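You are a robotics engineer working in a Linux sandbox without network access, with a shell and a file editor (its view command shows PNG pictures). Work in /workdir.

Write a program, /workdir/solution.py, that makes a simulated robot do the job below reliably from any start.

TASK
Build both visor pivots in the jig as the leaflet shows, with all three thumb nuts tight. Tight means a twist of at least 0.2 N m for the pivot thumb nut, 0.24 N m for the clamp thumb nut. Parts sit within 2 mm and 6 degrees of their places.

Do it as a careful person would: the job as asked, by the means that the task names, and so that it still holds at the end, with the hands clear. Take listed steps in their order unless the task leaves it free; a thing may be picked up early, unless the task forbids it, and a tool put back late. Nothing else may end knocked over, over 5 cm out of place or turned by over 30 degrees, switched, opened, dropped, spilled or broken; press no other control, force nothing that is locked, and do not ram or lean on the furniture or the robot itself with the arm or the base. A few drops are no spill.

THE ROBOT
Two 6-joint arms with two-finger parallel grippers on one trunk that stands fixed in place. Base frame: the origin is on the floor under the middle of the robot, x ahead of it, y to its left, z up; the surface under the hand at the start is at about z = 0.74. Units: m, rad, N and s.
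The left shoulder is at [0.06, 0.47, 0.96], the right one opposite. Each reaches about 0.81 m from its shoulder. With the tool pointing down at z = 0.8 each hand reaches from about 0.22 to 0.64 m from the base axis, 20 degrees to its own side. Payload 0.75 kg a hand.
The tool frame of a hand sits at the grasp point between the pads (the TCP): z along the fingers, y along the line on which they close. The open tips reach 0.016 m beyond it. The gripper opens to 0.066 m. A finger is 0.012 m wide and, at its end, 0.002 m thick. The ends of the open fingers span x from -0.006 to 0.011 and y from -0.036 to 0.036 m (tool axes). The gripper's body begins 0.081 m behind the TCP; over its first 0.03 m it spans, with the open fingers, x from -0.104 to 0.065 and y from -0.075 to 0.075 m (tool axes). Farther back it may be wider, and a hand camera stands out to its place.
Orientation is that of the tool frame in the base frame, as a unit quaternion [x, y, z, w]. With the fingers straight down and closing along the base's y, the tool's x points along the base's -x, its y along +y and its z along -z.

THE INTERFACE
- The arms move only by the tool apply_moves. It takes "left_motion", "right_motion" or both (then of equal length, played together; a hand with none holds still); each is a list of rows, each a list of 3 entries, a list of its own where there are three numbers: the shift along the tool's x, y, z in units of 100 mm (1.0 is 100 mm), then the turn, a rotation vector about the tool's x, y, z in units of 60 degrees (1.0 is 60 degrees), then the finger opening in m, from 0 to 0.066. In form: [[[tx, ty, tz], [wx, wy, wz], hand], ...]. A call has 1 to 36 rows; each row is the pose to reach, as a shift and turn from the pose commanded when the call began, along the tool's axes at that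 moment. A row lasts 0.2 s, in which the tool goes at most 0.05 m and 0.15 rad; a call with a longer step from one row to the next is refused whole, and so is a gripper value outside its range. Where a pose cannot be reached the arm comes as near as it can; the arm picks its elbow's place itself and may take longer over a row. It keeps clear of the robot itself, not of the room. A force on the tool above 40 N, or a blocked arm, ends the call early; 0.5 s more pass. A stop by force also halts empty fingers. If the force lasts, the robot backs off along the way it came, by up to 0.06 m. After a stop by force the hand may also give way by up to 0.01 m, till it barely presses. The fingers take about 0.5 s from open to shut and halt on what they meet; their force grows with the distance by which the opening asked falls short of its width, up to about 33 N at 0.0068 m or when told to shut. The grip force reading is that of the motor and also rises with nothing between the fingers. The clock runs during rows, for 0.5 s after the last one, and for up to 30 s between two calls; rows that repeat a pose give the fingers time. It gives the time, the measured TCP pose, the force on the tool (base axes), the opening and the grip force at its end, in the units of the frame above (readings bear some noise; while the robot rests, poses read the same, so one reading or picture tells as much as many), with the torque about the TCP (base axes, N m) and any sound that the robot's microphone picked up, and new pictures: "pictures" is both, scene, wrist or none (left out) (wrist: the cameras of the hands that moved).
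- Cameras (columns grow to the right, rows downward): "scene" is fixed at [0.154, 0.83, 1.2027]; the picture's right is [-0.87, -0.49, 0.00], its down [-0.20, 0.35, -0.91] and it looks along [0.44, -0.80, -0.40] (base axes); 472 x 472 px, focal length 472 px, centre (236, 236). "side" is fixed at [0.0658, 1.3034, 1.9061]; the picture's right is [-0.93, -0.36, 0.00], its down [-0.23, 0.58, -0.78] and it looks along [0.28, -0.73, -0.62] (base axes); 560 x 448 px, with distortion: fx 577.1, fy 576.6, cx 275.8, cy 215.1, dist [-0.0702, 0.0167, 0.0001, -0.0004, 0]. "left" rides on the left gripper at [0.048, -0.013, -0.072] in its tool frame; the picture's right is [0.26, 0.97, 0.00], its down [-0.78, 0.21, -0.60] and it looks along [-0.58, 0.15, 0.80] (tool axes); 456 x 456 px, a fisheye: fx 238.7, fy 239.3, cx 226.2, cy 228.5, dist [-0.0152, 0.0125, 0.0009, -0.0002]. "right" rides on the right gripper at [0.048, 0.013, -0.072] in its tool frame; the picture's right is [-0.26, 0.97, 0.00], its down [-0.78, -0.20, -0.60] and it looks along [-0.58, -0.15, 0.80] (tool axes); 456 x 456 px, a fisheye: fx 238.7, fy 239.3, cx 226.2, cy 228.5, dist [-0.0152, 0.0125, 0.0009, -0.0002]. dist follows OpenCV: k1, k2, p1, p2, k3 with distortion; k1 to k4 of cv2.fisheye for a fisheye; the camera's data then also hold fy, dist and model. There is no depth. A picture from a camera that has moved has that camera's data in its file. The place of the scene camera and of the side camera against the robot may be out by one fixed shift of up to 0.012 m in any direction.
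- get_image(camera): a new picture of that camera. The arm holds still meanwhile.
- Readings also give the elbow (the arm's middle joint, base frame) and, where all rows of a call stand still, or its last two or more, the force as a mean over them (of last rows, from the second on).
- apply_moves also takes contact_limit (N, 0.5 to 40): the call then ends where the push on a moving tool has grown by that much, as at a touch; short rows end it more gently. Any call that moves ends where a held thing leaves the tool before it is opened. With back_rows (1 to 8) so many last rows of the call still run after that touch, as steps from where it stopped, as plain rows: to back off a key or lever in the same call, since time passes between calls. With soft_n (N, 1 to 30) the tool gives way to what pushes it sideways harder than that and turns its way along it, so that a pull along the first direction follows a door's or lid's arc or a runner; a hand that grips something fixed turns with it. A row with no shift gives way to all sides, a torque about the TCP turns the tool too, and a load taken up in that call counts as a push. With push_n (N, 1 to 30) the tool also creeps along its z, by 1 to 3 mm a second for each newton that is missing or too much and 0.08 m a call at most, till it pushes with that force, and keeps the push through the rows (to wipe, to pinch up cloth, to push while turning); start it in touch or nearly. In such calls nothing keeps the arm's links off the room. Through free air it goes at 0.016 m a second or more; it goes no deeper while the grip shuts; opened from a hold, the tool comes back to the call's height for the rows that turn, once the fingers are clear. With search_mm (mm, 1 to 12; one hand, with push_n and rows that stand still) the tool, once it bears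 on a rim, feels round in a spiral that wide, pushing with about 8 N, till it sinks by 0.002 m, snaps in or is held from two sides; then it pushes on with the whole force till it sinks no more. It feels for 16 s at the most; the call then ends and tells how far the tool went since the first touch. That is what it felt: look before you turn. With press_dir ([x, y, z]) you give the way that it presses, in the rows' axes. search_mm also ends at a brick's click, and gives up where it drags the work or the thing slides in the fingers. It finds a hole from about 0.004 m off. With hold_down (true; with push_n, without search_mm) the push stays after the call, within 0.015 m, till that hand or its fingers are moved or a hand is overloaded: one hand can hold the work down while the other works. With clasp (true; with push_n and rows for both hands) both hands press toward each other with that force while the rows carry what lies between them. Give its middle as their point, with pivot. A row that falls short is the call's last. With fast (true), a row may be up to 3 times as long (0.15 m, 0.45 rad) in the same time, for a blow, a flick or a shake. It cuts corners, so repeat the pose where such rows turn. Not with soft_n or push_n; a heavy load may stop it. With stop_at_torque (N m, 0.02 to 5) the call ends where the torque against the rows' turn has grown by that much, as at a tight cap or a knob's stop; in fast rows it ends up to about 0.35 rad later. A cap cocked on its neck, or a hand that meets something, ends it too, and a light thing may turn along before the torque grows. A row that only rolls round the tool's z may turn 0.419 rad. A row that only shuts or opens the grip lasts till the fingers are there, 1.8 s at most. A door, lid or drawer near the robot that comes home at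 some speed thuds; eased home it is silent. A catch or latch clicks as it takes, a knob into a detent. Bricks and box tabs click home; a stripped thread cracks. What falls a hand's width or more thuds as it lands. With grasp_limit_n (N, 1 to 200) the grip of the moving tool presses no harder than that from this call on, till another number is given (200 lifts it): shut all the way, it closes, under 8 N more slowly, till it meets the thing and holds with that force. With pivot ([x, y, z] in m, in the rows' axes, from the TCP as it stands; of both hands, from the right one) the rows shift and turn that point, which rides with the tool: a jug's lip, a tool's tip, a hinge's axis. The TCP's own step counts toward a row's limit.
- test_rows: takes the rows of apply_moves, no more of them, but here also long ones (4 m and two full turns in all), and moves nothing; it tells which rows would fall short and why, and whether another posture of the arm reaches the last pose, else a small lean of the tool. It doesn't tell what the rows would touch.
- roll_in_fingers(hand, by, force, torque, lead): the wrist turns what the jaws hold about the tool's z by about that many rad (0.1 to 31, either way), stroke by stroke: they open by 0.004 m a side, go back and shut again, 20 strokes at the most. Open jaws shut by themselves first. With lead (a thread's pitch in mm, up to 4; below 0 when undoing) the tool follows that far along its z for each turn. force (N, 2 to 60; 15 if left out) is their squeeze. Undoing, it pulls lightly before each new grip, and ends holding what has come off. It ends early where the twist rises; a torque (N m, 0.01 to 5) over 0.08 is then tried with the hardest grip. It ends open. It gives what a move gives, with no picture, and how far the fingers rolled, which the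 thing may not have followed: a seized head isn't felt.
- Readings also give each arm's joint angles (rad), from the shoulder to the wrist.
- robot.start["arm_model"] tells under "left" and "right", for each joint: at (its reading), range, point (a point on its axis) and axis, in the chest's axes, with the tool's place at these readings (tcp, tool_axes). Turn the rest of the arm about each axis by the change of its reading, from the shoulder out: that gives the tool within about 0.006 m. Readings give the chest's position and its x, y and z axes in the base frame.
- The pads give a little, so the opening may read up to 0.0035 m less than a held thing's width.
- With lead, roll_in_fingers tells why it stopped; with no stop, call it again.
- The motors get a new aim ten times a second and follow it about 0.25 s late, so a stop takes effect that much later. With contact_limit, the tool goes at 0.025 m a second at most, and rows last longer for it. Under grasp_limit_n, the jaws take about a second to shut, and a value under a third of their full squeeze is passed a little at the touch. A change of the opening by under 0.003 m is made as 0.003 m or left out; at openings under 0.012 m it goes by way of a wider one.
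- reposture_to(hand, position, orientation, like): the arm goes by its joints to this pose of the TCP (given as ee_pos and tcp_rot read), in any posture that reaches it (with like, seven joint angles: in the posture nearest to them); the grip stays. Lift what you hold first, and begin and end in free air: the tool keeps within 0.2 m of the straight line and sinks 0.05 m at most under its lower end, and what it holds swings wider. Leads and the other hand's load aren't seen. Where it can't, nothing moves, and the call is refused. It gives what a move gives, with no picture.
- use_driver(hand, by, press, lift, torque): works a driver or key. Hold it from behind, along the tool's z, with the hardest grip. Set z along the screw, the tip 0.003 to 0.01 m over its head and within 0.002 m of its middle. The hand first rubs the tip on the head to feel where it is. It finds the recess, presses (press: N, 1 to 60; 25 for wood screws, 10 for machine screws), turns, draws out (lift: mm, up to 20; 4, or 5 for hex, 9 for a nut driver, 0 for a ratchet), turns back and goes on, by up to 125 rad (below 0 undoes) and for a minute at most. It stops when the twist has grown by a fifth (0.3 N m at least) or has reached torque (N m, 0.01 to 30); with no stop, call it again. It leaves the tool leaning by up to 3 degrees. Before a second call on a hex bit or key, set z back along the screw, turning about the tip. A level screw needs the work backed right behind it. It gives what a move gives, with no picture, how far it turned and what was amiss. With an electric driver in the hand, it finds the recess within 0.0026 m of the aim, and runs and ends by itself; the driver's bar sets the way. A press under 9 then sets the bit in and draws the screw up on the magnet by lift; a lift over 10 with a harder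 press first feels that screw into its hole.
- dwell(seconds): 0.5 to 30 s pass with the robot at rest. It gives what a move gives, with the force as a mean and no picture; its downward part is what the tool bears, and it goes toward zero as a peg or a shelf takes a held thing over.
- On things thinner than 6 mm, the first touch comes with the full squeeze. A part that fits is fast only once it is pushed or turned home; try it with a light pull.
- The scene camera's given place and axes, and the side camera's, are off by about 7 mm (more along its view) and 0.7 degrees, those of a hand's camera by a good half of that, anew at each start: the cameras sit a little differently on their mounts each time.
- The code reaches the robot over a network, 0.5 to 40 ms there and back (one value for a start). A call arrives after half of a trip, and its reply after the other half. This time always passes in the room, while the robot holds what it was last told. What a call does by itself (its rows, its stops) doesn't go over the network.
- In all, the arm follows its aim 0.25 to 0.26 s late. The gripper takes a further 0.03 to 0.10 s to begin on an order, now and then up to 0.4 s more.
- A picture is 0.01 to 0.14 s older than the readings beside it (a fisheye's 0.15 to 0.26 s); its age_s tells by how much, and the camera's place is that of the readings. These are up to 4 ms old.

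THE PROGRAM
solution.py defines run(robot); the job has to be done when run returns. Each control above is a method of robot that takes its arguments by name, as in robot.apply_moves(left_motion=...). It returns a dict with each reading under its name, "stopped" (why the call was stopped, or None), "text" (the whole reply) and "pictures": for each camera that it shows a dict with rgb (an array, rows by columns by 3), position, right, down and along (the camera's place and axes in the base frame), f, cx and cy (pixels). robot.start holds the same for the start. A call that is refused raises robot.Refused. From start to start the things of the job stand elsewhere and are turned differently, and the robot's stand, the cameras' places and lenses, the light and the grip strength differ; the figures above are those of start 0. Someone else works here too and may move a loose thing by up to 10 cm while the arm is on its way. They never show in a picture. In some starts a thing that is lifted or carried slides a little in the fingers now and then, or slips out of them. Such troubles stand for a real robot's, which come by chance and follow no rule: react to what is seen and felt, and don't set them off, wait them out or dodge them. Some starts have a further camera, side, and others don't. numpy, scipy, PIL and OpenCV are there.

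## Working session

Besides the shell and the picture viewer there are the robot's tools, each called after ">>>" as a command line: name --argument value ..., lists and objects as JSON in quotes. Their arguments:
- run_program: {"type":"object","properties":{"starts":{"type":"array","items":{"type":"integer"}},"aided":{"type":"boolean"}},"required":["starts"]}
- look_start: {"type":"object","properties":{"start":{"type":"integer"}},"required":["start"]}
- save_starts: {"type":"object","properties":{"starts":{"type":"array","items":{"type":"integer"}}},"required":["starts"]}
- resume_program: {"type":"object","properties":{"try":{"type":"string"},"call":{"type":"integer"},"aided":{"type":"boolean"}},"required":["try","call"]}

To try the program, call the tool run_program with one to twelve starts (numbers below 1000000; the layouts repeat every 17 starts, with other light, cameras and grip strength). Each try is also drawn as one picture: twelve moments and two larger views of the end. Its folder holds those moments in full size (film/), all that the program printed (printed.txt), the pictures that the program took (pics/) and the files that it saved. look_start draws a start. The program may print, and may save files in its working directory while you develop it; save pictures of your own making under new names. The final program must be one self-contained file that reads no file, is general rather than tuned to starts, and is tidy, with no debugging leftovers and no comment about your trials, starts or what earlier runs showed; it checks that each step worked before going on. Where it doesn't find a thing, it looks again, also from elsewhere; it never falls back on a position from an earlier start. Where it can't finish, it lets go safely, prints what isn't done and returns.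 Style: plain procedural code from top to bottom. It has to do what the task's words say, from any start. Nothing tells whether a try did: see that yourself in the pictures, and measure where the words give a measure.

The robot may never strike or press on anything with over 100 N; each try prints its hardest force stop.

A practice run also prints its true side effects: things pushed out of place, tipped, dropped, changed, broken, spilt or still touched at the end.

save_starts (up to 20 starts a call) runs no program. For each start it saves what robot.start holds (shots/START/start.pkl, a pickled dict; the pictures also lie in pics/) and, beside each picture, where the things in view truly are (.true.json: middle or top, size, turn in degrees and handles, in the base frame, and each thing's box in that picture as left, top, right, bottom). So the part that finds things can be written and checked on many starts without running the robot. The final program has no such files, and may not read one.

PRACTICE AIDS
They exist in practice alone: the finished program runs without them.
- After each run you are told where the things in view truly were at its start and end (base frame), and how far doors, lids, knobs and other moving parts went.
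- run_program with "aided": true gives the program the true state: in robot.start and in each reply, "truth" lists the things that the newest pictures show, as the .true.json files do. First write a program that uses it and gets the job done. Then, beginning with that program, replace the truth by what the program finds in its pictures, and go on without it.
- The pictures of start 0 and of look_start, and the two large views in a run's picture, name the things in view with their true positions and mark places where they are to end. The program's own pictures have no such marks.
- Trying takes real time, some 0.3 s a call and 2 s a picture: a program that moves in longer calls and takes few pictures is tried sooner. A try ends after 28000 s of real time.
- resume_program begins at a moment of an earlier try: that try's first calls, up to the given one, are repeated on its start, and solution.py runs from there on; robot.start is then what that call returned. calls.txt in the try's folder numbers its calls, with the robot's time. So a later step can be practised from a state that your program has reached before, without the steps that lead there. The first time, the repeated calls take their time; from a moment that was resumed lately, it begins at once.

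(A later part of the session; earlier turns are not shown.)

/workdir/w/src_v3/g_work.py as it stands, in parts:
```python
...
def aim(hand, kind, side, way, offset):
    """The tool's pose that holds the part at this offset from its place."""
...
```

View /workdir/runs/017_start35/film.png

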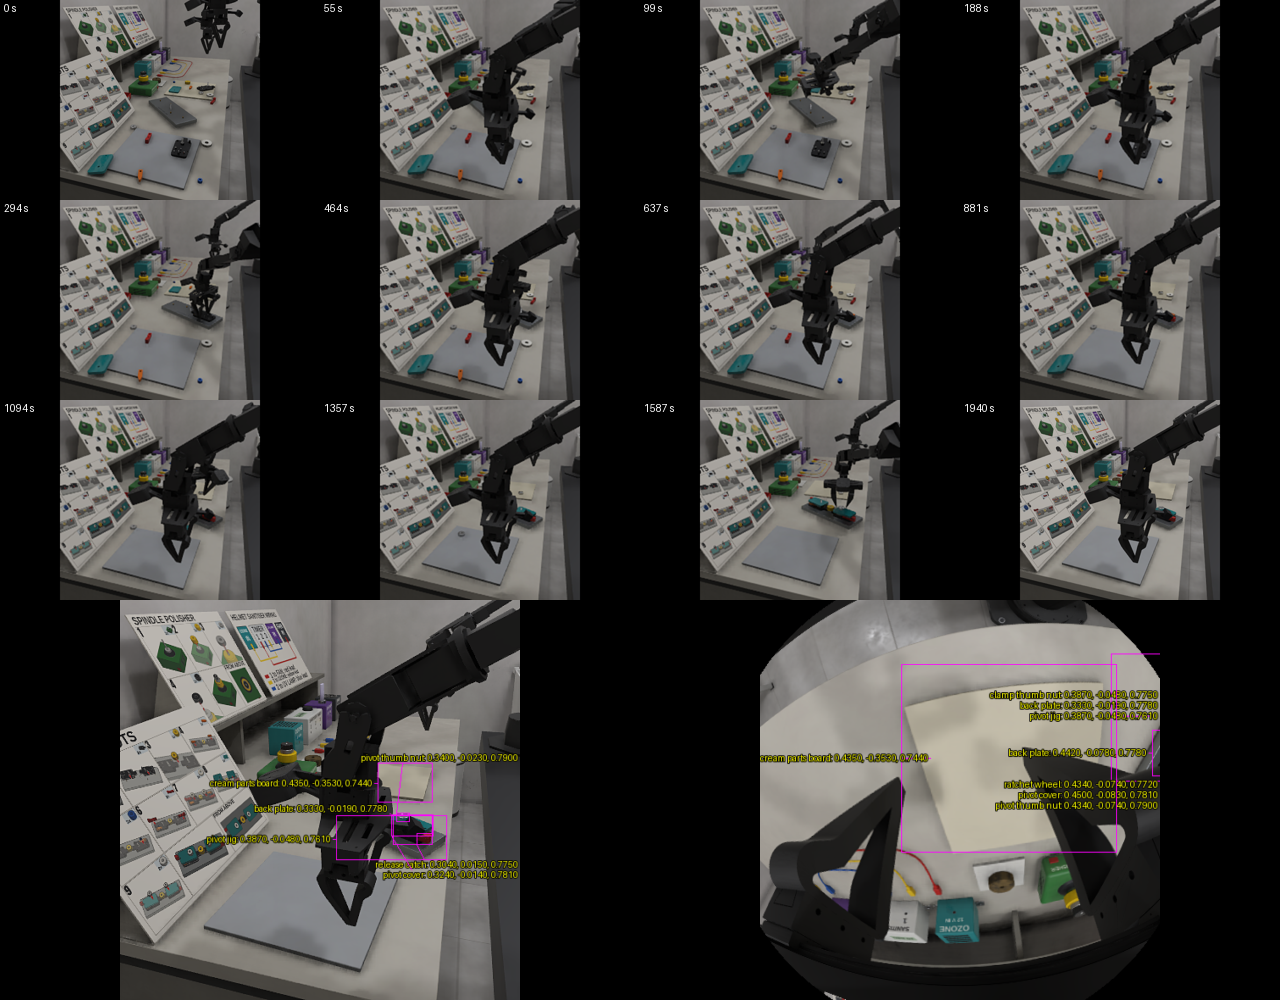

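```bash
cd /workdir && cat > w/dbg.py <<'E'
import sys,re
r=sys.argv[1];a=int(sys.argv[2]) if len(sys.argv)>2 else 0;b=int(sys.argv[3]) if len(sys.argv)>3 else 99999
skip=sys.argv[4] if len(sys.argv)>4 else 'found|next|again|arrive|risen'
pend='';last=0
for l in open('/workdir/runs/%s/dbg.txt'%r):
    m=re.match(r'\[(\d+) (\d+)s\] *(.*)',l)
    if not m: 
        if a<=last<=b: print(l.rstrip()[:150])
        continue
    c=last=int(m[1]);t=re.sub(r'\s+',' ',m[3]).replace('[ ','[').replace(' ]',']').replace('-0. ','0 ').replace('. ',' ').replace('.]',']')
    if not a<=c<=b or re.match(skip,t): continue
    if t.startswith(('in hand','work')) and 'full' not in skip:
        v=[float(x) for x in re.search(r'\[(.*?)\]',t)[1].split()];rest=t.split(']')[1].split()
        big=max(map(abs,v[:3]))>1.0 or max(map(abs,v[3:]))>25 or float(rest[0])<0.55
        pend+=' {%s%s %s}'%(t[0],'['+' '.join('%g'%x for x in v[:3])+' | '+' '.join('%.0f'%x for x in v[3:])+']' if big else '',rest[0][1:]);continue
    if t.startswith('peck'):
        p=re.findall(r'\[(.*?)\]',t);t='p%s aim[%s] miss[%s] tilt[%s] Fz%s'%(t.split()[1],p[0],p[1],' '.join('%.0f'%float(x) for x in p[2].split()[:2]),p[3].split()[2])
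    if t.startswith('> '): t=t[:110]
    print(('%d %ss '%(c,m[2]) if t.startswith(('=','MIS','exam','lay','pull')) else '%d '%c)+t+pend);pend=''
E
python w/dbg.py 017_start35 200 620
```

```text
204 placed clamp [-0.1 -0.1 1.9 5.9 -5.4 0] 0.61 {w .68}
204 stroke 1.9 [-0.6 -2.3 -0.6] -2.5
204 TRUE clamp 0 [0 0 2.5 0 0 -123] 0
210 twist 2.16 0.01 0.05 30.5
211 twist 2.22 0.17 0.12 30.5
212 twist 2.28 0.12 0.11 30.5
213 twist 2.34 0.11 0.06 30.5
214 twist 2.4 0.12 0.09 30.5
215 twist 2.46 0.08 0.05 30.5
217 placed clamp [-0.2 0 0.7 -2 -9.1 -0] 0.6 {w .67}
217 stroke 0.7 [-0.4 -1.5 -0.9] -2.8
217 TRUE clamp 0 [0 0 1.5 0 0 -56] 0
222 twist 2.16 0.12 0.05 30.0
223 twist 2.22 0.03 0.06 30.0
224 twist 2.28 0.08 0.02 30.0
225 twist 2.34 0.14 0.1 30.0
226 twist 2.4 0.14 0.02 30.0
227 twist 2.46 0.04 0.03 30.0
229 placed clamp [-0.2 0 -0.2 -1.7 -9.1 -0] 0.61 {w .67}
229 stroke 0 [0.4 -1.5 0.1] -3.2
229 TRUE clamp 0 [0 0 0.5 0 0 12] 0
232 > apply_moves ['stopped in row 6 (right hand): the torque grew by the amount asked; the commanded pose is now 
235 twist -1.06 0.1 0.07 28.8
236 twist -1.0 0.07 0.04 28.3
237 twist -0.94 0.13 0.14 27.7
238 twist -0.88 0.24 0.31 27.7
239 twist -0.82 0.2 0.32 26.9
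240 twist -0.76 0.36 0.43 26.9
241 twist -0.7 0.35 0.13 26.3
242 twist -0.64 0.03 0.13 24.4
244 placed clamp [0 0 -0.7 -2.4 0.9 0] 0.54 {w .69}
244 stroke 0 [-3.3 -1.3 -2.6] -3.2
244 TRUE clamp 0 [0 0 0.5 0 0 -79] 0
248 > apply_moves ['stopped in row 3 (right hand): the torque grew by the amount asked; the commanded pose is now 
251 twist -2.42 0.24 0.29 25.8
252 twist -2.36 0.34 0.34 25.8
253 twist -2.3 0.38 0.53 25.8
254 twist -2.24 0.1 0.1 24.1
255 twist -2.18 -0.07 -0.08 22.4
257 placed clamp [0 -0.1 -0.6 1.9 -0.5 0] 0.56 {w .69}
257 stroke 0 [-4.7 0.3 0.2] -4.5
257 TRUE clamp 0 [0 0 0.5 0 0 -88] 0
261 > apply_moves ['stopped in row 3 (right hand): the torque grew by the amount asked; the commanded pose is now 
264 twist -2.43 0.04 0.02 28.0
265 twist -2.37 0.16 0.16 27.4
266 twist -2.31 0.11 0.05 27.2
267 twist -2.25 0.28 0.29 26.9
268 twist -2.19 0.35 0.39 26.9
269 twist -2.13 0.38 0.54 27.2
270 twist -2.07 0.37 0.51 27.4
271 twist -2.01 0.48 0.6 27.4
275 placed clamp [-0.2 -0.2 -0.2 2.4 -3.8 -0] 0.73 {w .69}
275 TRUE clamp 0 [0 0 0.5 0 0 -95] 0
275 580s ===== ('pawl', 0)
279 591s examine pawl [451.8 363.2 748 -72.7 0] [747.8 3] True 0.76
281 take left pawl [1.1 1 0 0 0 -2.7] 0.84
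288 hover [1.4 1.2 17.1 -5.6 16.2 -1.9] {i .79} {i .74} {w .7}
289 p7.6 aim[0 0] miss[2.7 1 -0.1] tilt[-0 -0] Fz12.2 {i .75} {w .69}
290 p7.6 aim[0 0] miss[1.1 0 0.1] tilt[2 5] Fz10 {i .74} {w .7}
291 p7.6 aim[-0.2 0] miss[1 -0.8 0.1] tilt[1 -4] Fz9.7 {i .77} {w .69}
292 p7.6 aim[-0.2 0] miss[-0.5 0 -0.5] tilt[-2 -6] Fz5 {i .77} {w[0.9 -0.5 -2.7 | -1 -1 -2] .7}
293 p7.6 aim[0.2 0.6] miss[0.6 0 -3.8] tilt[-1 -4] Fz3.6 {i .78} {w[-0.6 0 2.5 | 1 2 1] .69}
294 home [0.3 0.5 0.4 0.5 -2.1 0] F [3.3 -7.6 12.2]
298 placed pawl [0.4 0 0.4 -0.6 5.9 -1.4] 0.82 {w .77}
298 TRUE pawl 0 [0.5 -0.8 0.5 0 0 0] 0
298 placed pawl [0.4 0 0.4 -0.6 5.9 -1.4] 0.82
298 TRUE pawl 0 [0.5 -0.8 0.5 0 0 0] 0
298 631s ===== ('pawl', 1)
301 640s examine pawl [438.1 -366.3 748 -94.1 0] [747.6 0.4] True 0.83
302 take right pawl [0.5 0.1 0 0.1 -0.1 -14.6] 0.82
307 hover [0.8 -0.3 23.4 0.4 -3.1 -11.1] {i[-2.1 0.4 0.2 | -0 16 8] .74} {i .72} {w .78}
308 p7.6 aim[0 0] miss[1.4 0.4 -0.6] tilt[-2 -5] Fz9 {i .72} {w .79}
309 p7.6 aim[0 0] miss[2.1 -0.4 -0.6] tilt[-2 -4] Fz8.4 {i .78} {w .78}
310 p7.6 aim[0 0] miss[-0.4 -0.1 -3.7] tilt[-9 8] Fz3 {i .79} {w .75}
311 home [-0.6 0.5 -0.4 -10.7 8.5 -5.4] F [-9.1 -6.9 6.6]
315 placed pawl [0.3 0.3 1.5 4.6 1.9 -13] 0.84 {w .75}
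315 TRUE pawl 1 [0 -0.2 0.5 0 0 -1] 0
315 placed pawl [0.3 0.3 1.5 4.6 1.9 -13] 0.84
315 TRUE pawl 1 [0 -0.2 0.5 0 0 -1] 0
315 668s ===== ('buffer', 0)
319 680s examine buffer [286.3 338.4 740 0 0] [740.4 3.7] True 0.84
320 take left buffer [-0.1 0.2 0 0 0 -0] 0.9
326 hover [1.6 0.4 23.4 2 -17.6 1577.7] {i[1.7 0 0.1 | -0 0 -0] .62} {i .58} {w[0 -0.8 1.1 | -1 2 6] .74}
327 p7.6 aim[0 0] miss[0.9 0.2 -0.3] tilt[7 -1] Fz5.3 {i .6} {w .74}
328 p7.6 aim[-0.2 0] miss[0.3 -0.6 -2.8] tilt[16 -14] Fz3.4 {i .63} {w .73}
329 home [0.4 -0.5 0.9 14.2 -14.3 1571.3] F [-5.3 11.1 6.5]
333 placed buffer [0 -0.2 0.4 5.2 -1.7 -0] 0.69 {w .69}
333 TRUE buffer 0 [0.8 -1.2 0.5 0 0 160] 0
333 placed pawl [0.3 0.2 0.1 -1.7 0.2 -49.7] 0.83
333 TRUE pawl 0 [1.4 -1 0.5 0 0 -3] 0
333 705s ===== ('buffer', 1)
337 721s examine buffer [550.8 -420.1 748 0 0] [749.5 1.1] True 0.87
338 take right buffer [0.2 0.2 0 0 0 -0] 0.81
345 hover [1.8 -0.6 19.5 9.8 -15.9 1569.8] {i[1.2 -0.5 0.1 | 1 -1 -0] .73} {i .84} {w[-0.4 2.2 -1.7 | 2 -2 1] .72}
346 p7.6 aim[0 0] miss[0.2 0.6 -2.7] tilt[21 -20] Fz3.6 {i .81} {w .72}
347 home [0.4 1.2 1.9 17.9 -23.6 1572.9] F [2.4 2.6 8.9]
351 placed buffer [-0.2 -0.3 1.2 7.3 -2.3 -0] 0.84 {w[-0.1 -0.5 1.8 | -1 2 0] .76}
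351 TRUE buffer 1 [-1.1 0.1 0.5 0 0 56] 0
351 placed pawl [0.2 0.2 0.4 4.3 1.2 0.1] 0.87
351 TRUE pawl 1 [0 0.1 0.5 0 0 0] 0
351 745s ===== ('catch', 0)
354 754s examine catch [493.1 171.7 748 96.6 0] [748.6 1] True 0.8
355 take left catch [0.1 -0.4 0 -0.2 0 -1.2] 0.74
361 hover [0.3 0.4 20.1 9.5 9.5 -6.3] {i[-1.5 -0.4 0.4 | -1 10 4] .67} {i .74} {w .73}
362 p7.6 aim[0 0] miss[0.1 1 -0.8] tilt[4 8] Fz8.7 {i .71} {w[-0.6 0.1 1.3 | -1 0 0] .75}
363 p7.6 aim[0 -0.2] miss[0.5 -1.2 -0.6] tilt[-0 4] Fz8.4 {i .69} {w .74}
364 p7.6 aim[-0.2 -0.2] miss[0 -0.9 -0.9] tilt[-1 21] Fz5.7 {i[-0.3 -0.1 0.2 | 1 26 -0] .72} {w .76}
365 p7.6 aim[-0.2 0] miss[-0.8 -0.5 -3.8] tilt[-1 1] Fz3.2 {i .72} {w .74}
366 home [-1.1 -0.6 -0.7 -1.3 -0.2 0.1] F [-3.6 4.6 8.4]
370 placed catch [0 -0.4 0.8 -9.6 -0.9 0.6] 0.76 {w .69}
370 TRUE catch 0 [0.2 -1.1 0.5 0 0 0] 0
370 placed pawl [0.2 -0.1 0.6 9.4 5.5 -46] 0.76
370 TRUE pawl 0 [0.9 -0.2 0.5 0 0 -3] 0
370 787s ===== ('catch', 1)
373 796s examine catch [305.4 -195.7 740 -102.1 0] [739.7 0.5] True 0.82
374 take right catch [1.7 0.3 0 0.1 -0.1 -8.8] 0.73
378 hover [0.4 -1 22.7 -0.5 3.2 -9.7] {i[-1.8 0.2 0.1 | 0 -4 12] .73} {i .77} {w[-0.9 0 -1.8 | 2 -2 -4] .69}
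379 p7.6 aim[0 0] miss[2.7 -2.7 1.4] tilt[-2 -11] Fz9.3 {i .77} {w[0.8 -0.6 1.7 | -1 -4 3] .68}
380 p7.6 aim[0 0] miss[-0.1 -1 -3.3] tilt[-5 -4] Fz2.6 {i .76} {w .68}
381 home [0.1 -0.7 1.3 -6.7 -6.2 -3.2] F [-2.8 -2.3 6.6]
385 placed catch [-0.2 0.2 0.2 2.2 -19.8 -5.3] 0.74 {w .72}
385 TRUE catch 1 [-0.3 -0.2 0.5 0 0 0] 0
385 placed pawl [-0.2 0 -0.1 4.5 -9.6 5.6] 0.8
385 TRUE pawl 1 [0 0.3 0.5 0 0 1] 0
385 820s ===== ('wheel', 0)
389 832s examine wheel [289.9 154.4 740 0 0] [739.8 1] True 0.7
390 take left wheel [-1 0.6 0 0 0 0] 0.58
397 hover [1 -2 41.2 -17.5 -11.1 -3141.2] {i[1.8 0.2 0 | -0 -2 -0] .58} {i .59} {w[1.1 -0.2 -0.3 | 1 0 0] .74}
398 p28.8 aim[0 0] miss[2.8 -0.8 -6.1] tilt[-5 8] Fz1.7 {i .56} {w[0 0.3 1.1 | 1 0 0] .73}
399 p9.1 aim[0 0] miss[2.1 0 -0.3] tilt[33 -0] Fz9.1 {i[0.3 -0.1 -0.2 | 0 -22 -0] .52} {w .7}
400 p9.1 aim[0 0] miss[2.9 -1 0.2] tilt[21 13] Fz8.2 {i .56} {w .63}
401 p9.1 aim[0 0] miss[1.7 -1.7 0.7] tilt[-2 8] Fz7.3 {i[-0.2 -0.1 0.5 | 2 -3 -0] .51} {w .7}
402 p9.1 aim[0 0] miss[0.8 -0.6 -0.3] tilt[5 -0] Fz5.8 {i .55} {w .7}
403 p9.1 aim[-0.2 0.2] miss[1 0 -1.2] tilt[-8 -2] Fz3.9 {i[-0.2 -0.1 0.2 | 1 6 -0] .54} {w .69}
404 p9.1 aim[-0.4 0] miss[0.6 -0.2 -1.5] tilt[13 -0] Fz3.4 {i .55} {w .67}
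405 p9.1 aim[-0.4 0.2] miss[1.3 -0.1 -2.2] tilt[-3 -6] Fz2.4 {i .58} {w .65}
406 home [0.9 -0.1 1.6 -7 -3 -3140.7] F [-1.6 0.8 9.9]
410 placed wheel [0 -0.1 -0.2 1.1 1.7 -0] 0.59 {w .69}
410 TRUE wheel 0 [0.6 -0.4 0.5 0 0 -54] 0
410 placed pawl [0.3 -0.1 0.8 15.1 0.3 -49.3] 0.89
410 TRUE pawl 0 [1.4 -1 0.5 0 0 -3] 0
410 877s ===== ('wheel', 1)
413 886s examine wheel [323.1 -274.2 748 90 0] [748.3 2] True 0.67
414 take right wheel [-0.6 -0.4 0 0 0 0] 0.56
421 hover [-1.2 -1.3 42.3 -5.6 -30.3 5.2] {i[0.5 -0.5 0 | 0 -6 0] .54} {i[0.2 0.1 0.1 | -0 -27 0] .53} {w .76}
422 p28.8 aim[0 0] miss[-0.4 -2 -6.7] tilt[-14 4] Fz2.3 {i .58} {w .74}
423 p9.1 aim[0 0] miss[0.6 -0.7 -5.1] tilt[-11 -13] Fz2.1 {i .57} {w[0.1 0.2 -1.2 | 0 1 -0] .72}
424 home [0.6 -0.6 0.3 -13.2 -12 0.8] F [-4.9 -5.1 6.9]
428 placed wheel [-0.1 -0.1 0.2 -0.4 -4.6 -0] 0.57 {w .71}
428 TRUE wheel 1 [0.1 0.5 0.5 0 0 -33] 0
428 placed pawl [-0.2 -0.2 0.4 0.9 -3 65.4] 0.85
428 TRUE pawl 1 [-0.4 -0.6 0.5 0 0 3] 0
437 placed pawl [0 -0.2 1.1 -4.1 0.7 -30.3] 0.76 {w .7} {w .72}
437 TRUE pawl 1 [0 -0.4 0.5 0 0 -2] 0
437 924s ===== ('cover', 0)
441 939s examine cover [578.2 378 746.8 -82.8 11.9] [748.1 11.9] False 0.74
441 939s lay aside left cover grip [8 0 18.6 0 0] to [502.5 311.2 767.6 -90 0]
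442 take left cover [-0.7 0.6 0.3 0.2 -1.1 6.2] 0.75
454 965s examine cover [500.8 332.7 748 -90.2 0] [749.1 0.5] True 0.84 {i[2.1 0.4 0.9 | -4 -24 1] .67}
456 take left cover [0.5 0.5 0 0 0.2 -0.2] 0.81
460 hover [-2.7 1.5 29 8.3 -13.2 -2] {i[0.3 0 1.5 | -0 9 -5] .71} {i[-0.1 -0.3 -1.2 | 8 -9 -11] .56} {w .71}
461 p19.0 aim[0 0] miss[-0.3 0.6 2.9] tilt[8 3] Fz7.8 {i[-0.6 0.3 -0.8 | 6 2 -4] .5} {w .72}
462 p19.0 aim[0.2 -0.2] miss[1.8 -0.1 -3.2] tilt[-3 21] Fz1.9 {i[-0.8 -0.1 -1.2 | -3 24 11] .86} {w .73}
463 p6.0 aim[0 0] miss[-2.6 1.8 17.1] tilt[5 -50] Fz15.5 {i[0.5 0 0.2 | -4 -67 -0] .86} {w .72}
464 p6.0 aim[0 0] miss[-4 2.7 16.2] tilt[14 -36] Fz15.8 {i[0.4 0 0.2 | -0 -60 -0] .84} {w .68}
465 p6.0 aim[0 0] miss[-4.4 3.4 17] tilt[8 -52] Fz16.4 {i[0.5 0 0.2 | -4 -71 0] .77} {w .69}
466 p6.0 aim[0 0] miss[-7.3 2.1 15.5] tilt[12 -46] Fz12.8 {i[0.4 -0.1 0.3 | 2 -80 2] .78} {w[1.4 0.3 0.9 | 2 -3 3] .69}
467 p6.0 aim[0 0] miss[-6.2 2.9 12.9] tilt[10 18] Fz15.9 {i .81} {w .66}
468 p6.0 aim[0 0] miss[-6.3 5.1 12.9] tilt[10 11] Fz17.7 {i .78} {w .64}
469 p6.0 aim[0 0] miss[-5.7 4.5 12.7] tilt[13 14] Fz13.8 {i .76} {w .63}
470 p6.0 aim[0 0] miss[-4.5 2.4 12.8] tilt[13 20] Fz15.8 {i .77} {w .66}
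471 p6.0 aim[0 0] miss[-4.8 2.8 12.5] tilt[8 22] Fz17.7 {i .76} {w .67}
472 p6.0 aim[0 0] miss[-5.7 2.1 12.9] tilt[11 15] Fz17.5 {i .76} {w .66}
473 p6.0 aim[0 0] miss[-5.5 2.8 13.1] tilt[12 11] Fz15.1 {i .74} {w .65}
474 p6.0 aim[0 0] miss[-6.5 3.1 12.8] tilt[8 19] Fz15.7 {i .74} {w .66}
475 p6.0 aim[0 0] miss[-5.9 3.5 13.1] tilt[11 12] Fz14.8 {i .73} {w .65}
476 p6.0 aim[0 0] miss[-6.4 3.4 12.7] tilt[7 22] Fz14.8 {i .75} {w .65}
476 1030s MISHAP the cover does not go onto its pin
505 jig at [385 -47.5 740 152.2 0]
505 1095s ===== ('cover', 0) {w[0.9 1.8 0.4 | 2 0 -1] .7}
509 1118s examine cover [387 78.2 740 -15 0] [740.8 0.8] True 0.85
511 take left cover [0.8 0.8 0 0.2 0 -8] 0.74
519 hover [-0.6 1.2 31.8 6.2 -5.4 3.8] {i .6} {i .88} {w[0.8 -1.6 -0.6 | -3 2 -3] .68}
520 p19.0 aim[0 0] miss[-0.8 0 1.4] tilt[1 -0] Fz6.8 {i .86} {w .68}
521 p19.0 aim[0.4 0] miss[1 -0.1 -1.4] tilt[-0 -3] Fz2.9 {i .84} {w .69}
522 p19.0 aim[0 0.2] miss[0.4 -0.4 -3.2] tilt[-1 -1] Fz2.8 {i .85} {w .65}
523 p6.0 aim[0 0] miss[2.2 -0.3 -2.2] tilt[3 -13] Fz2.7 {i .83} {w[-1.7 -0.2 -0.4 | -2 -1 2] .64}
524 p6.0 aim[0 0.6] miss[0.4 0.3 -3] tilt[-6 -20] Fz3.2 {i .84} {w[1.1 0.2 0.7 | 1 -1 2] .67}
525 home [0.2 0.2 1.8 -7.1 -22.6 7.4] F [-2.4 4.1 5.8]
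529 placed cover [0.4 0.2 1.5 3.4 -2.5 10.5] 0.82 {w[-0.3 0.3 -0.2 | 0 1 -1] .44}
529 TRUE cover 0 [-0.4 -0.4 0.7 0 0 0] 0
529 1160s ===== ('cover', 1)
533 1175s examine cover [514.8 -284.2 748 -92.6 0] [749 0.3] True 0.9
535 take right cover [-0.1 -0.1 0.1 0.2 -0.1 1] 0.85
539 hover [-2.1 0.4 35.2 -3.4 14.4 -9.2] {i[0.1 0.2 2.2 | 3 -0 7] .9} {i[-3.1 0 -0.7 | -5 22 -4] .86} {w[0.9 -0.4 -1.1 | 1 -6 6] .8}
540 p19.0 aim[0 0] miss[0.5 2.2 1.8] tilt[3 -1] Fz12.1 {i .85} {w .78}
541 p19.0 aim[0 0] miss[0.4 -1.1 -5.5] tilt[-6 2] Fz2.7 {i .87} {w .77}
542 p6.0 aim[0 0] miss[0.5 -1.1 -1.8] tilt[-1 -2] Fz3 {i .84} {w .73}
543 p6.0 aim[0 0.2] miss[-0.3 -1.1 -4] tilt[-2 0] Fz3.5 {i .83} {w .72}
544 home [0.2 -0.6 1.7 -3.6 -2.6 1.5] F [-1.1 0.2 6.1]
548 placed cover [0.8 -0.5 2 4.8 -10.6 1.9] 0.84 {w[1.7 0.3 -0.4 | -1 -0 -2] .41}
548 TRUE cover 1 [0.5 0 0.7 0 0 0] 0
548 1208s ===== ('nut', 0)
553 1225s examine nut [580.8 126.4 742.1 -178.8 10] [737.4 10] False 0.75
553 1225s lay aside left nut grip [1.5 -5.5 19.4 -75 7.5] to [520 165.7 768.4 -75 7.5]
556 take left nut [0.8 0.7 0.1 0 0 0] 0.55
566 1256s examine nut [603.3 124.4 740 90 0] [737.7 1.1] True 0.79
566 1256s lay aside left nut grip [7.6 4.4 17.5 30 22.5] to [524.7 177.5 766.5 45 22.5]
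568 take left nut [-0.8 -0.1 0 0 0 0] 0.77
581 1291s examine nut [525.1 175.9 740 0 0] [744.5 4.2] True 0.72 {i .64}
581 1291s MISHAP there is no way to take the nut
604 jig at [385 -50 740 152.4 0]
604 1343s ===== ('nut', 0) {w[2 -0.9 1 | 1 -1 -1] .72}
609 1368s examine nut [524.2 175.6 748 0 0] [744.6 3.5] True 0.68
610 take left nut [0.3 0.6 0 0 0 -0] 0.63
617 hover [-0.7 2.9 24.1 -11.6 -0.3 2359.2] {i[0.7 -0.7 0.1 | 2 -9 0] .54} {i[-0.3 -0.2 0 | 1 8 0] .45} {w[0.8 -1.5 -0.9 | -2 2 1] .59}
618 p11.5 aim[0 0] miss[-0.1 0.4 -0.6] tilt[34 -10] Fz3.7 {i[0 -0.8 0.7 | 1 -33 0] .57} {w .72}
619 p11.5 aim[0.2 -0.4] miss[2.9 0.3 0.3] tilt[49 -18] Fz6.7 {i[-0.1 0.1 0.6 | -0 -38 -0] .61} {w .63}
620 p11.5 aim[0.2 -0.4] miss[-0.3 0 -1.9] tilt[27 -11] Fz1.7 {i[-0.1 0 0.5 | 2 -26 0] .7} {w[1.6 0.4 -1.1 | 0 -0 -5] .64}
```

```bash
cd /workdir && python w/dbg.py 017_start35 621 999 'found|next|again|arrive|risen|placed' | sed 's/TRUE nut/T/' | awk '/twist/{printf "%s/%s/%s/%s ",$3,$4,$5,$6;t=1;next}{if(t)print"";t=0;print}' | cut -c1-260
```

```text
621 p11.5 aim[0.6 -0.4] miss[2 -0.1 -2.1] tilt[31 -12] Fz4.9 {i[0.1 -0.3 0.2 | 1 -33 -0] .75} {w[-1.5 -0.4 1.1 | -1 0 2] .58}
622 p11.5 aim[0.6 -0.4] miss[0.9 -1 -1.2] tilt[20 -13] Fz7.9 {i .73} {w[1.2 0.4 0 | 3 0 6] .69}
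623 p11.5 aim[0.8 0.4] miss[1.4 -0.9 0.4] tilt[0 -4] Fz5.9 {i .72} {w .66}
624 p11.5 aim[0.8 0.4] miss[1.5 -1.1 -0.4] tilt[-4 4] Fz4.7 {i .73} {w .7}
625 p11.5 aim[0.6 0.4] miss[0.9 -0.8 -0.1] tilt[-8 -1] Fz3 {i .7} {w .67}
626 p11.5 aim[0.6 0.6] miss[-1.6 1.3 4.2] tilt[-33 15] Fz10.4 {i[0.1 0.3 -0.2 | 0 43 0] .59} {w .71}
627 p11.5 aim[0.6 0.6] miss[0.5 -0.5 2.3] tilt[22 -11] Fz2.7 {i .72} {w .74}
628 p11.5 aim[0.6 0.8] miss[1.4 -0.9 -0.1] tilt[-1 2] Fz1.9 {i .75} {w .68}
629 p11.5 aim[0.6 0.8] miss[-1.3 1.3 5] tilt[28 -13] Fz6.7 {i .7} {w .67}
630 p11.5 aim[0.6 0.8] miss[-0.6 0.4 3.8] tilt[28 -16] Fz4.8 {i .71} {w .67}
631 p11.5 aim[0.8 0.8] miss[-0.2 3.2 3.4] tilt[-13 10] Fz8.8 {i .69} {w .69}
631 1426s MISHAP the nut does not go onto its pin
657 jig at [385 -50 740 152.3 0]
657 1480s ===== ('nut', 0) {w[2.1 -1.1 0.7 | 0 -2 2] .72}
661 1500s examine nut [368.6 60.3 740 0 0] [737.8 1.7] True 0.73
662 take left nut [-0.6 -0.3 0 0 0 0] 0.53
669 hover [3.6 0.5 23.1 21.4 -15.2 2361.9] {i .6} {i[-0.1 -0.3 0.3 | 2 -29 0] .61} {w[0.3 -1.2 -1 | -0 4 1] .64}
670 p11.5 aim[0 0] miss[-3.6 1.2 0.1] tilt[22 -3] Fz1.5 {i .69} {w[3.4 -0.2 0.8 | -0 -2 6] .47}
671 p11.5 aim[0 0] miss[1.8 1.2 1.5] tilt[4 -6] Fz3.3 {i .7} {w[-1.7 0.4 -1 | 0 1 -11] .69}
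672 p11.5 aim[0 0] miss[-1 -0.4 0.7] tilt[-4 -2] Fz1.5 {i .71} {w .68}
673 p11.5 aim[0.2 0] miss[-0.7 1.1 0.4] tilt[13 -6] Fz3.7 {i .72} {w .71}
674 p11.5 aim[0.2 0] miss[0 0.2 -0.8] tilt[-5 -4] Fz1.3 {i .74} {w .7}
675 p11.5 aim[0.6 -0.4] miss[0.3 0.3 -0] tilt[1 -1] Fz1.1 {i .71} {w .67}
676 p11.5 aim[0.4 -0.8] miss[0 -0.8 -0.4] tilt[19 -12] Fz3.1 {i .71} {w .64}
677 p11.5 aim[1 -0.4] miss[0.2 -0.4 -1.4] tilt[-12 0] Fz0.3 {i .71} {w .66}
678 p11.5 aim[1.2 -0.2] miss[0.4 0.2 0.8] tilt[-3 0] Fz3 {i .7} {w .67}
679 p11.5 aim[1.2 -0.6] miss[0.2 -0.2 -2.4] tilt[41 -16] Fz1.6 {i[0.3 -0.3 0.6 | -1 -34 -0] .7} {w .68}
680 home [-0.1 -0.1 9 41.8 -15.6 2358.7] F [-8.5 15.6 11]
682 stroke 6.4 [-0.5 1.3 0.4] 0.0 {w[-1.2 0.4 1.8 | -1 -3 9] .59}
682 T 0 [0.6 -0.4 7.2 0 0 -179] 0
687 stroke 6.7 [-0.2 -0.2 5.3] 0.2 {w .58}
687 T 0 [0.6 -0.4 6.2 0 0 -119] 0
693 stroke 5.9 [-0.9 0.2 -0.4] 2.9 {w .6}
693 T 0 [0.6 -0.4 5.2 0 0 -61] 0
698 stroke 4.9 [0.3 0.2 -1.2] 2.7 {w .65}
698 T 0 [-0.3 -0.9 4.2 0 0 -18] 0
703 stroke 3.3 [-0.4 0.1 -2.3] 2.1 {w .62}
703 T 0 [-0.3 -0.9 4.2 0 0 42] 0
709 stroke 3.3 [-0.3 0 2.5] 0.9 {w .58}
709 T 0 [0.6 -0.4 3.2 0 0 100] 0
715 stroke 2.1 [-0.4 1.8 -4.8] 2.2 {w .61}
715 T 0 [-0.3 -0.9 2.2 0 0 162] 0
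2.16/0.1/0.03/24.1 2.22/0.11/0.04/24.1 2.28/0.14/0.06/24.1 2.34/0.15/0.03/24.1 2.4/0.09/0.07/24.1 2.46/0.09/0.03/24.1 
728 stroke 1.1 [-1 0.6 -0.7] -0.2 {w .55}
728 T 0 [-0.3 -0.9 1.2 0 0 -126] 0
731 > apply_moves ['stopped in row 6 (left hand): the torque grew by the amount asked; the commanded pose is now t
-0.75/0.12/0.2/16.5 -0.69/0.2/0.19/16.5 -0.63/0.15/0.19/16.5 -0.57/0.19/0.28/16.5 -0.51/0.22/0.29/16.5 -0.45/0.26/0.33/16.2 -0.39/0.38/0.4/16.2 
744 T 0 [-0.3 -0.9 1.2 0 0 158] 0 {w[-1.1 0.1 0.4 | 3 2 -11] .68}
744 1665s ===== ('nut', 1)
747 1674s examine nut [372.1 -288.4 748 -149.6 0] [747.4 4.3] True 0.66
748 take right nut [0.4 0.6 0 0 0 0] 0.59
755 hover [-3.1 -2.6 22.7 12.8 -16.1 1574.5] {i[1.3 -0.9 0.2 | 1 -7 0] .6} {i .63} {w .62}
756 p11.5 aim[0 0] miss[-1.9 -0.9 -0.8] tilt[32 -31] Fz9.6 {i[0.1 0.1 0.7 | -0 -50 -0] .65} {w .58}
757 p11.5 aim[0 0] miss[-1.9 -2.5 2.3] tilt[-22 21] Fz9 {i[-1.7 0.5 -0.5 | -2 29 -0] .72} {w .58}
758 p11.5 aim[0 0] miss[-0.4 0.5 1.7] tilt[31 -38] Fz6.9 {i[0.4 0 0.5 | -6 -44 -0] .74} {w .58}
759 p11.5 aim[0.2 -0.2] miss[-1.1 1.2 2.3] tilt[16 -23] Fz9.3 {i .75} {w .61}
760 p11.5 aim[0.2 -0.4] miss[0.4 0.6 1.5] tilt[-6 -0] Fz10.1 {i .76} {w .63}
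761 p11.5 aim[0 -0.6] miss[-0.5 -0.9 -2.6] tilt[28 -28] Fz8.4 {i[0.3 0.1 0 | -1 -37 0] .79} {w .59}
762 home [-0.4 -0.9 8.8 28.7 -28.1 1572.8] F [-3.1 -3.2 11]
764 stroke 7.7 [-0.6 -1.5 -2.3] 0.0 {w[-0.1 0.9 -1.3 | -2 1 11] .63}
764 T 1 [0.1 0.5 7.2 0 0 -105] 0
770 stroke 6.9 [2.3 2.3 8.3] -1.1 {w[0.5 -1.3 1.2 | 3 -2 -4] .74}
770 T 1 [0.1 0.5 6.2 0 0 -51] 0
776 stroke 6.9 [1.7 -0.3 0.2] 3.0 {w .65}
776 T 1 [0.1 0.5 5.2 0 0 -2] 0
781 stroke 4.9 [0.8 0.1 -0.8] 3.1 {w .62}
781 T 1 [0.1 0.5 4.2 0 0 52] 0
786 stroke 4.1 [1.1 0.1 -1.9] 2.7 {w .62}
786 T 1 [0.1 0.5 4.2 0 0 113] 0
791 stroke 3.5 [1.3 -1 -0.8] 1.8 {w .65}
791 T 1 [0.1 0.5 3.2 0 0 173] 0
796 stroke 1.4 [1.1 -0.7 -3.4] 1.4 {w[0.5 -1.1 -0.4 | -1 1 1] .65}
796 T 1 [0.1 0.5 2.2 0 0 -127] 0
2.16/0.08/0.07/24.1 2.22/0.06/-0.01/24.1 2.28/-0.01/0.02/24.1 2.34/0.07/-0.01/24.1 
807 stroke 1.4 [-0.1 -0.4 2] -0.3 {w[0.3 1.2 0 | 0 -0 4] .62}
807 T 1 [0.1 0.5 1.2 0 0 -47] 0
810 > apply_moves ['stopped in row 7 (right hand): the torque grew by the amount asked; the commanded pose is now 
-0.28/0.11/0.17/24.1 -0.22/0.19/0.27/24.1 -0.16/0.2/0.21/24.1 -0.1/0.17/0.3/24.1 -0.04/0.19/0.22/24.1 0.02/0.16/0.19/23.8 0.08/0.11/0.18/23.2 0.14/0.17/0.26/23.0 0.2/0.15/0.19/23.0 0.26/0.18/0.28/22.7 0.32/0.25/0.24/22.7 0.38/0.26/0.25/22.7 0.44/0.08/0.14/22.4
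827 stroke 0.1 [-0.1 0.4 -0.3] 0.7 {w .65}
827 T 1 [0.1 0.5 1.2 0 0 -123] 0
830 > apply_moves ['stopped in row 6 (right hand): the torque grew by the amount asked; the commanded pose is now 
-1.02/0.3/0.34/16.2 -0.96/-0.06/-0.06/14.0 -0.9/-0.02/0.04/12.6 -0.84/0.12/0.1/11.8 -0.78/0.13/0.14/10.9 -0.72/0.05/-0.01/8.7 
840 stroke 0.4 [0.2 2.5 0.4] 0.6 {w .69}
840 T 1 [0.6 -0.4 1.2 0 0 -122] 0
844 > apply_moves ['stopped in row 3 (right hand): the torque grew by the amount asked; the commanded pose is now 
-2.44/-0.05/-0.04/23.0 -2.38/0.05/-0.04/22.4 -2.32/0.09/0.14/22.1 -2.26/0.09/0.04/21.6 
852 stroke 1.1 [-1.9 0.5 0.4] 0.8 {w .61}
852 T 1 [0.1 0.5 1.2 0 0 -124] 0
855 > apply_moves ['stopped in row 3 (right hand): the torque grew by the amount asked; the commanded pose is now 
-2.31/0.11/0.06/22.4 -2.25/0.2/0.15/22.1 
860 > apply_moves ['stopped in row 1 (right hand): the held thing left the tool; the commanded pose is now the mea
863 stroke 1.6 [-1.8 -1.3 1.4] 0.9 {w[-1.1 0.7 0.3 | -0 1 -6] .62}
863 T 1 [0.6 -0.4 1.2 0 0 -125] 0
866 > apply_moves ['stopped in row 3 (right hand): the torque grew by the amount asked; the commanded pose is now 
-2.25/0.1/0.11/23.0 -2.19/0.22/0.19/22.7 -2.13/0.17/0.13/21.8 -2.07/-0.11/-0.1/16.5 
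874 stroke 1.4 [-2.7 1.7 1.9] 1.7 {w .63}
874 T 1 [-0.3 -0.9 1.2 0 0 -127] 0
878 > apply_moves ['stopped in row 4 (right hand): the torque grew by the amount asked; the commanded pose is now 
-1.4/0.28/0.39/24.4 -1.34/0.26/0.39/24.6 -1.28/0.29/0.3/24.9 -1.22/0.19/0.28/24.9 -1.16/0.2/0.25/24.9 -1.1/0.19/0.16/24.6 -1.04/0.01/0.05/24.4 
889 stroke 1.9 [1.4 -0.2 1.4] 2.6 {w .64}
889 T 1 [-0.3 -0.9 1.2 0 0 -127] 0
892 > apply_moves ['stopped in row 3 (right hand): the torque grew by the amount asked; the commanded pose is now 
-2.34/0.26/0.3/24.9 -2.28/0.18/0.22/24.9 -2.22/0.15/0.21/24.9 -2.16/0.11/0.16/24.6 -2.1/0.06/0.11/24.4 
901 stroke 1.8 [0.1 0.4 0.7] 3.3 {w .64}
901 T 1 [-0.3 -0.9 1.2 0 0 -128] 0
904 > apply_moves ['stopped in row 7 (right hand): the torque grew by the amount asked; the commanded pose is now 
-0.53/0.18/0.22/24.1 -0.47/0.23/0.23/24.1 -0.41/0.12/0.19/24.1 -0.35/0.24/0.27/24.1 -0.29/0.14/0.18/24.1 -0.23/0.12/0.17/23.8 -0.17/0.04/0.06/23.2 
915 stroke 2.1 [-0.2 0.8 -0.4] 3.6 {w .63}
915 T 1 [-0.3 -0.9 1.2 0 0 -128] 0
918 > apply_moves ['stopped in row 4 (right hand): the torque grew by the amount asked; the commanded pose is now 
-1.37/0.37/0.46/24.4 
925 T 1 [-0.3 -0.9 1.2 0 0 -128] 0 {w[0.1 -0.5 1.1 | -0 2 -14] .67}
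```

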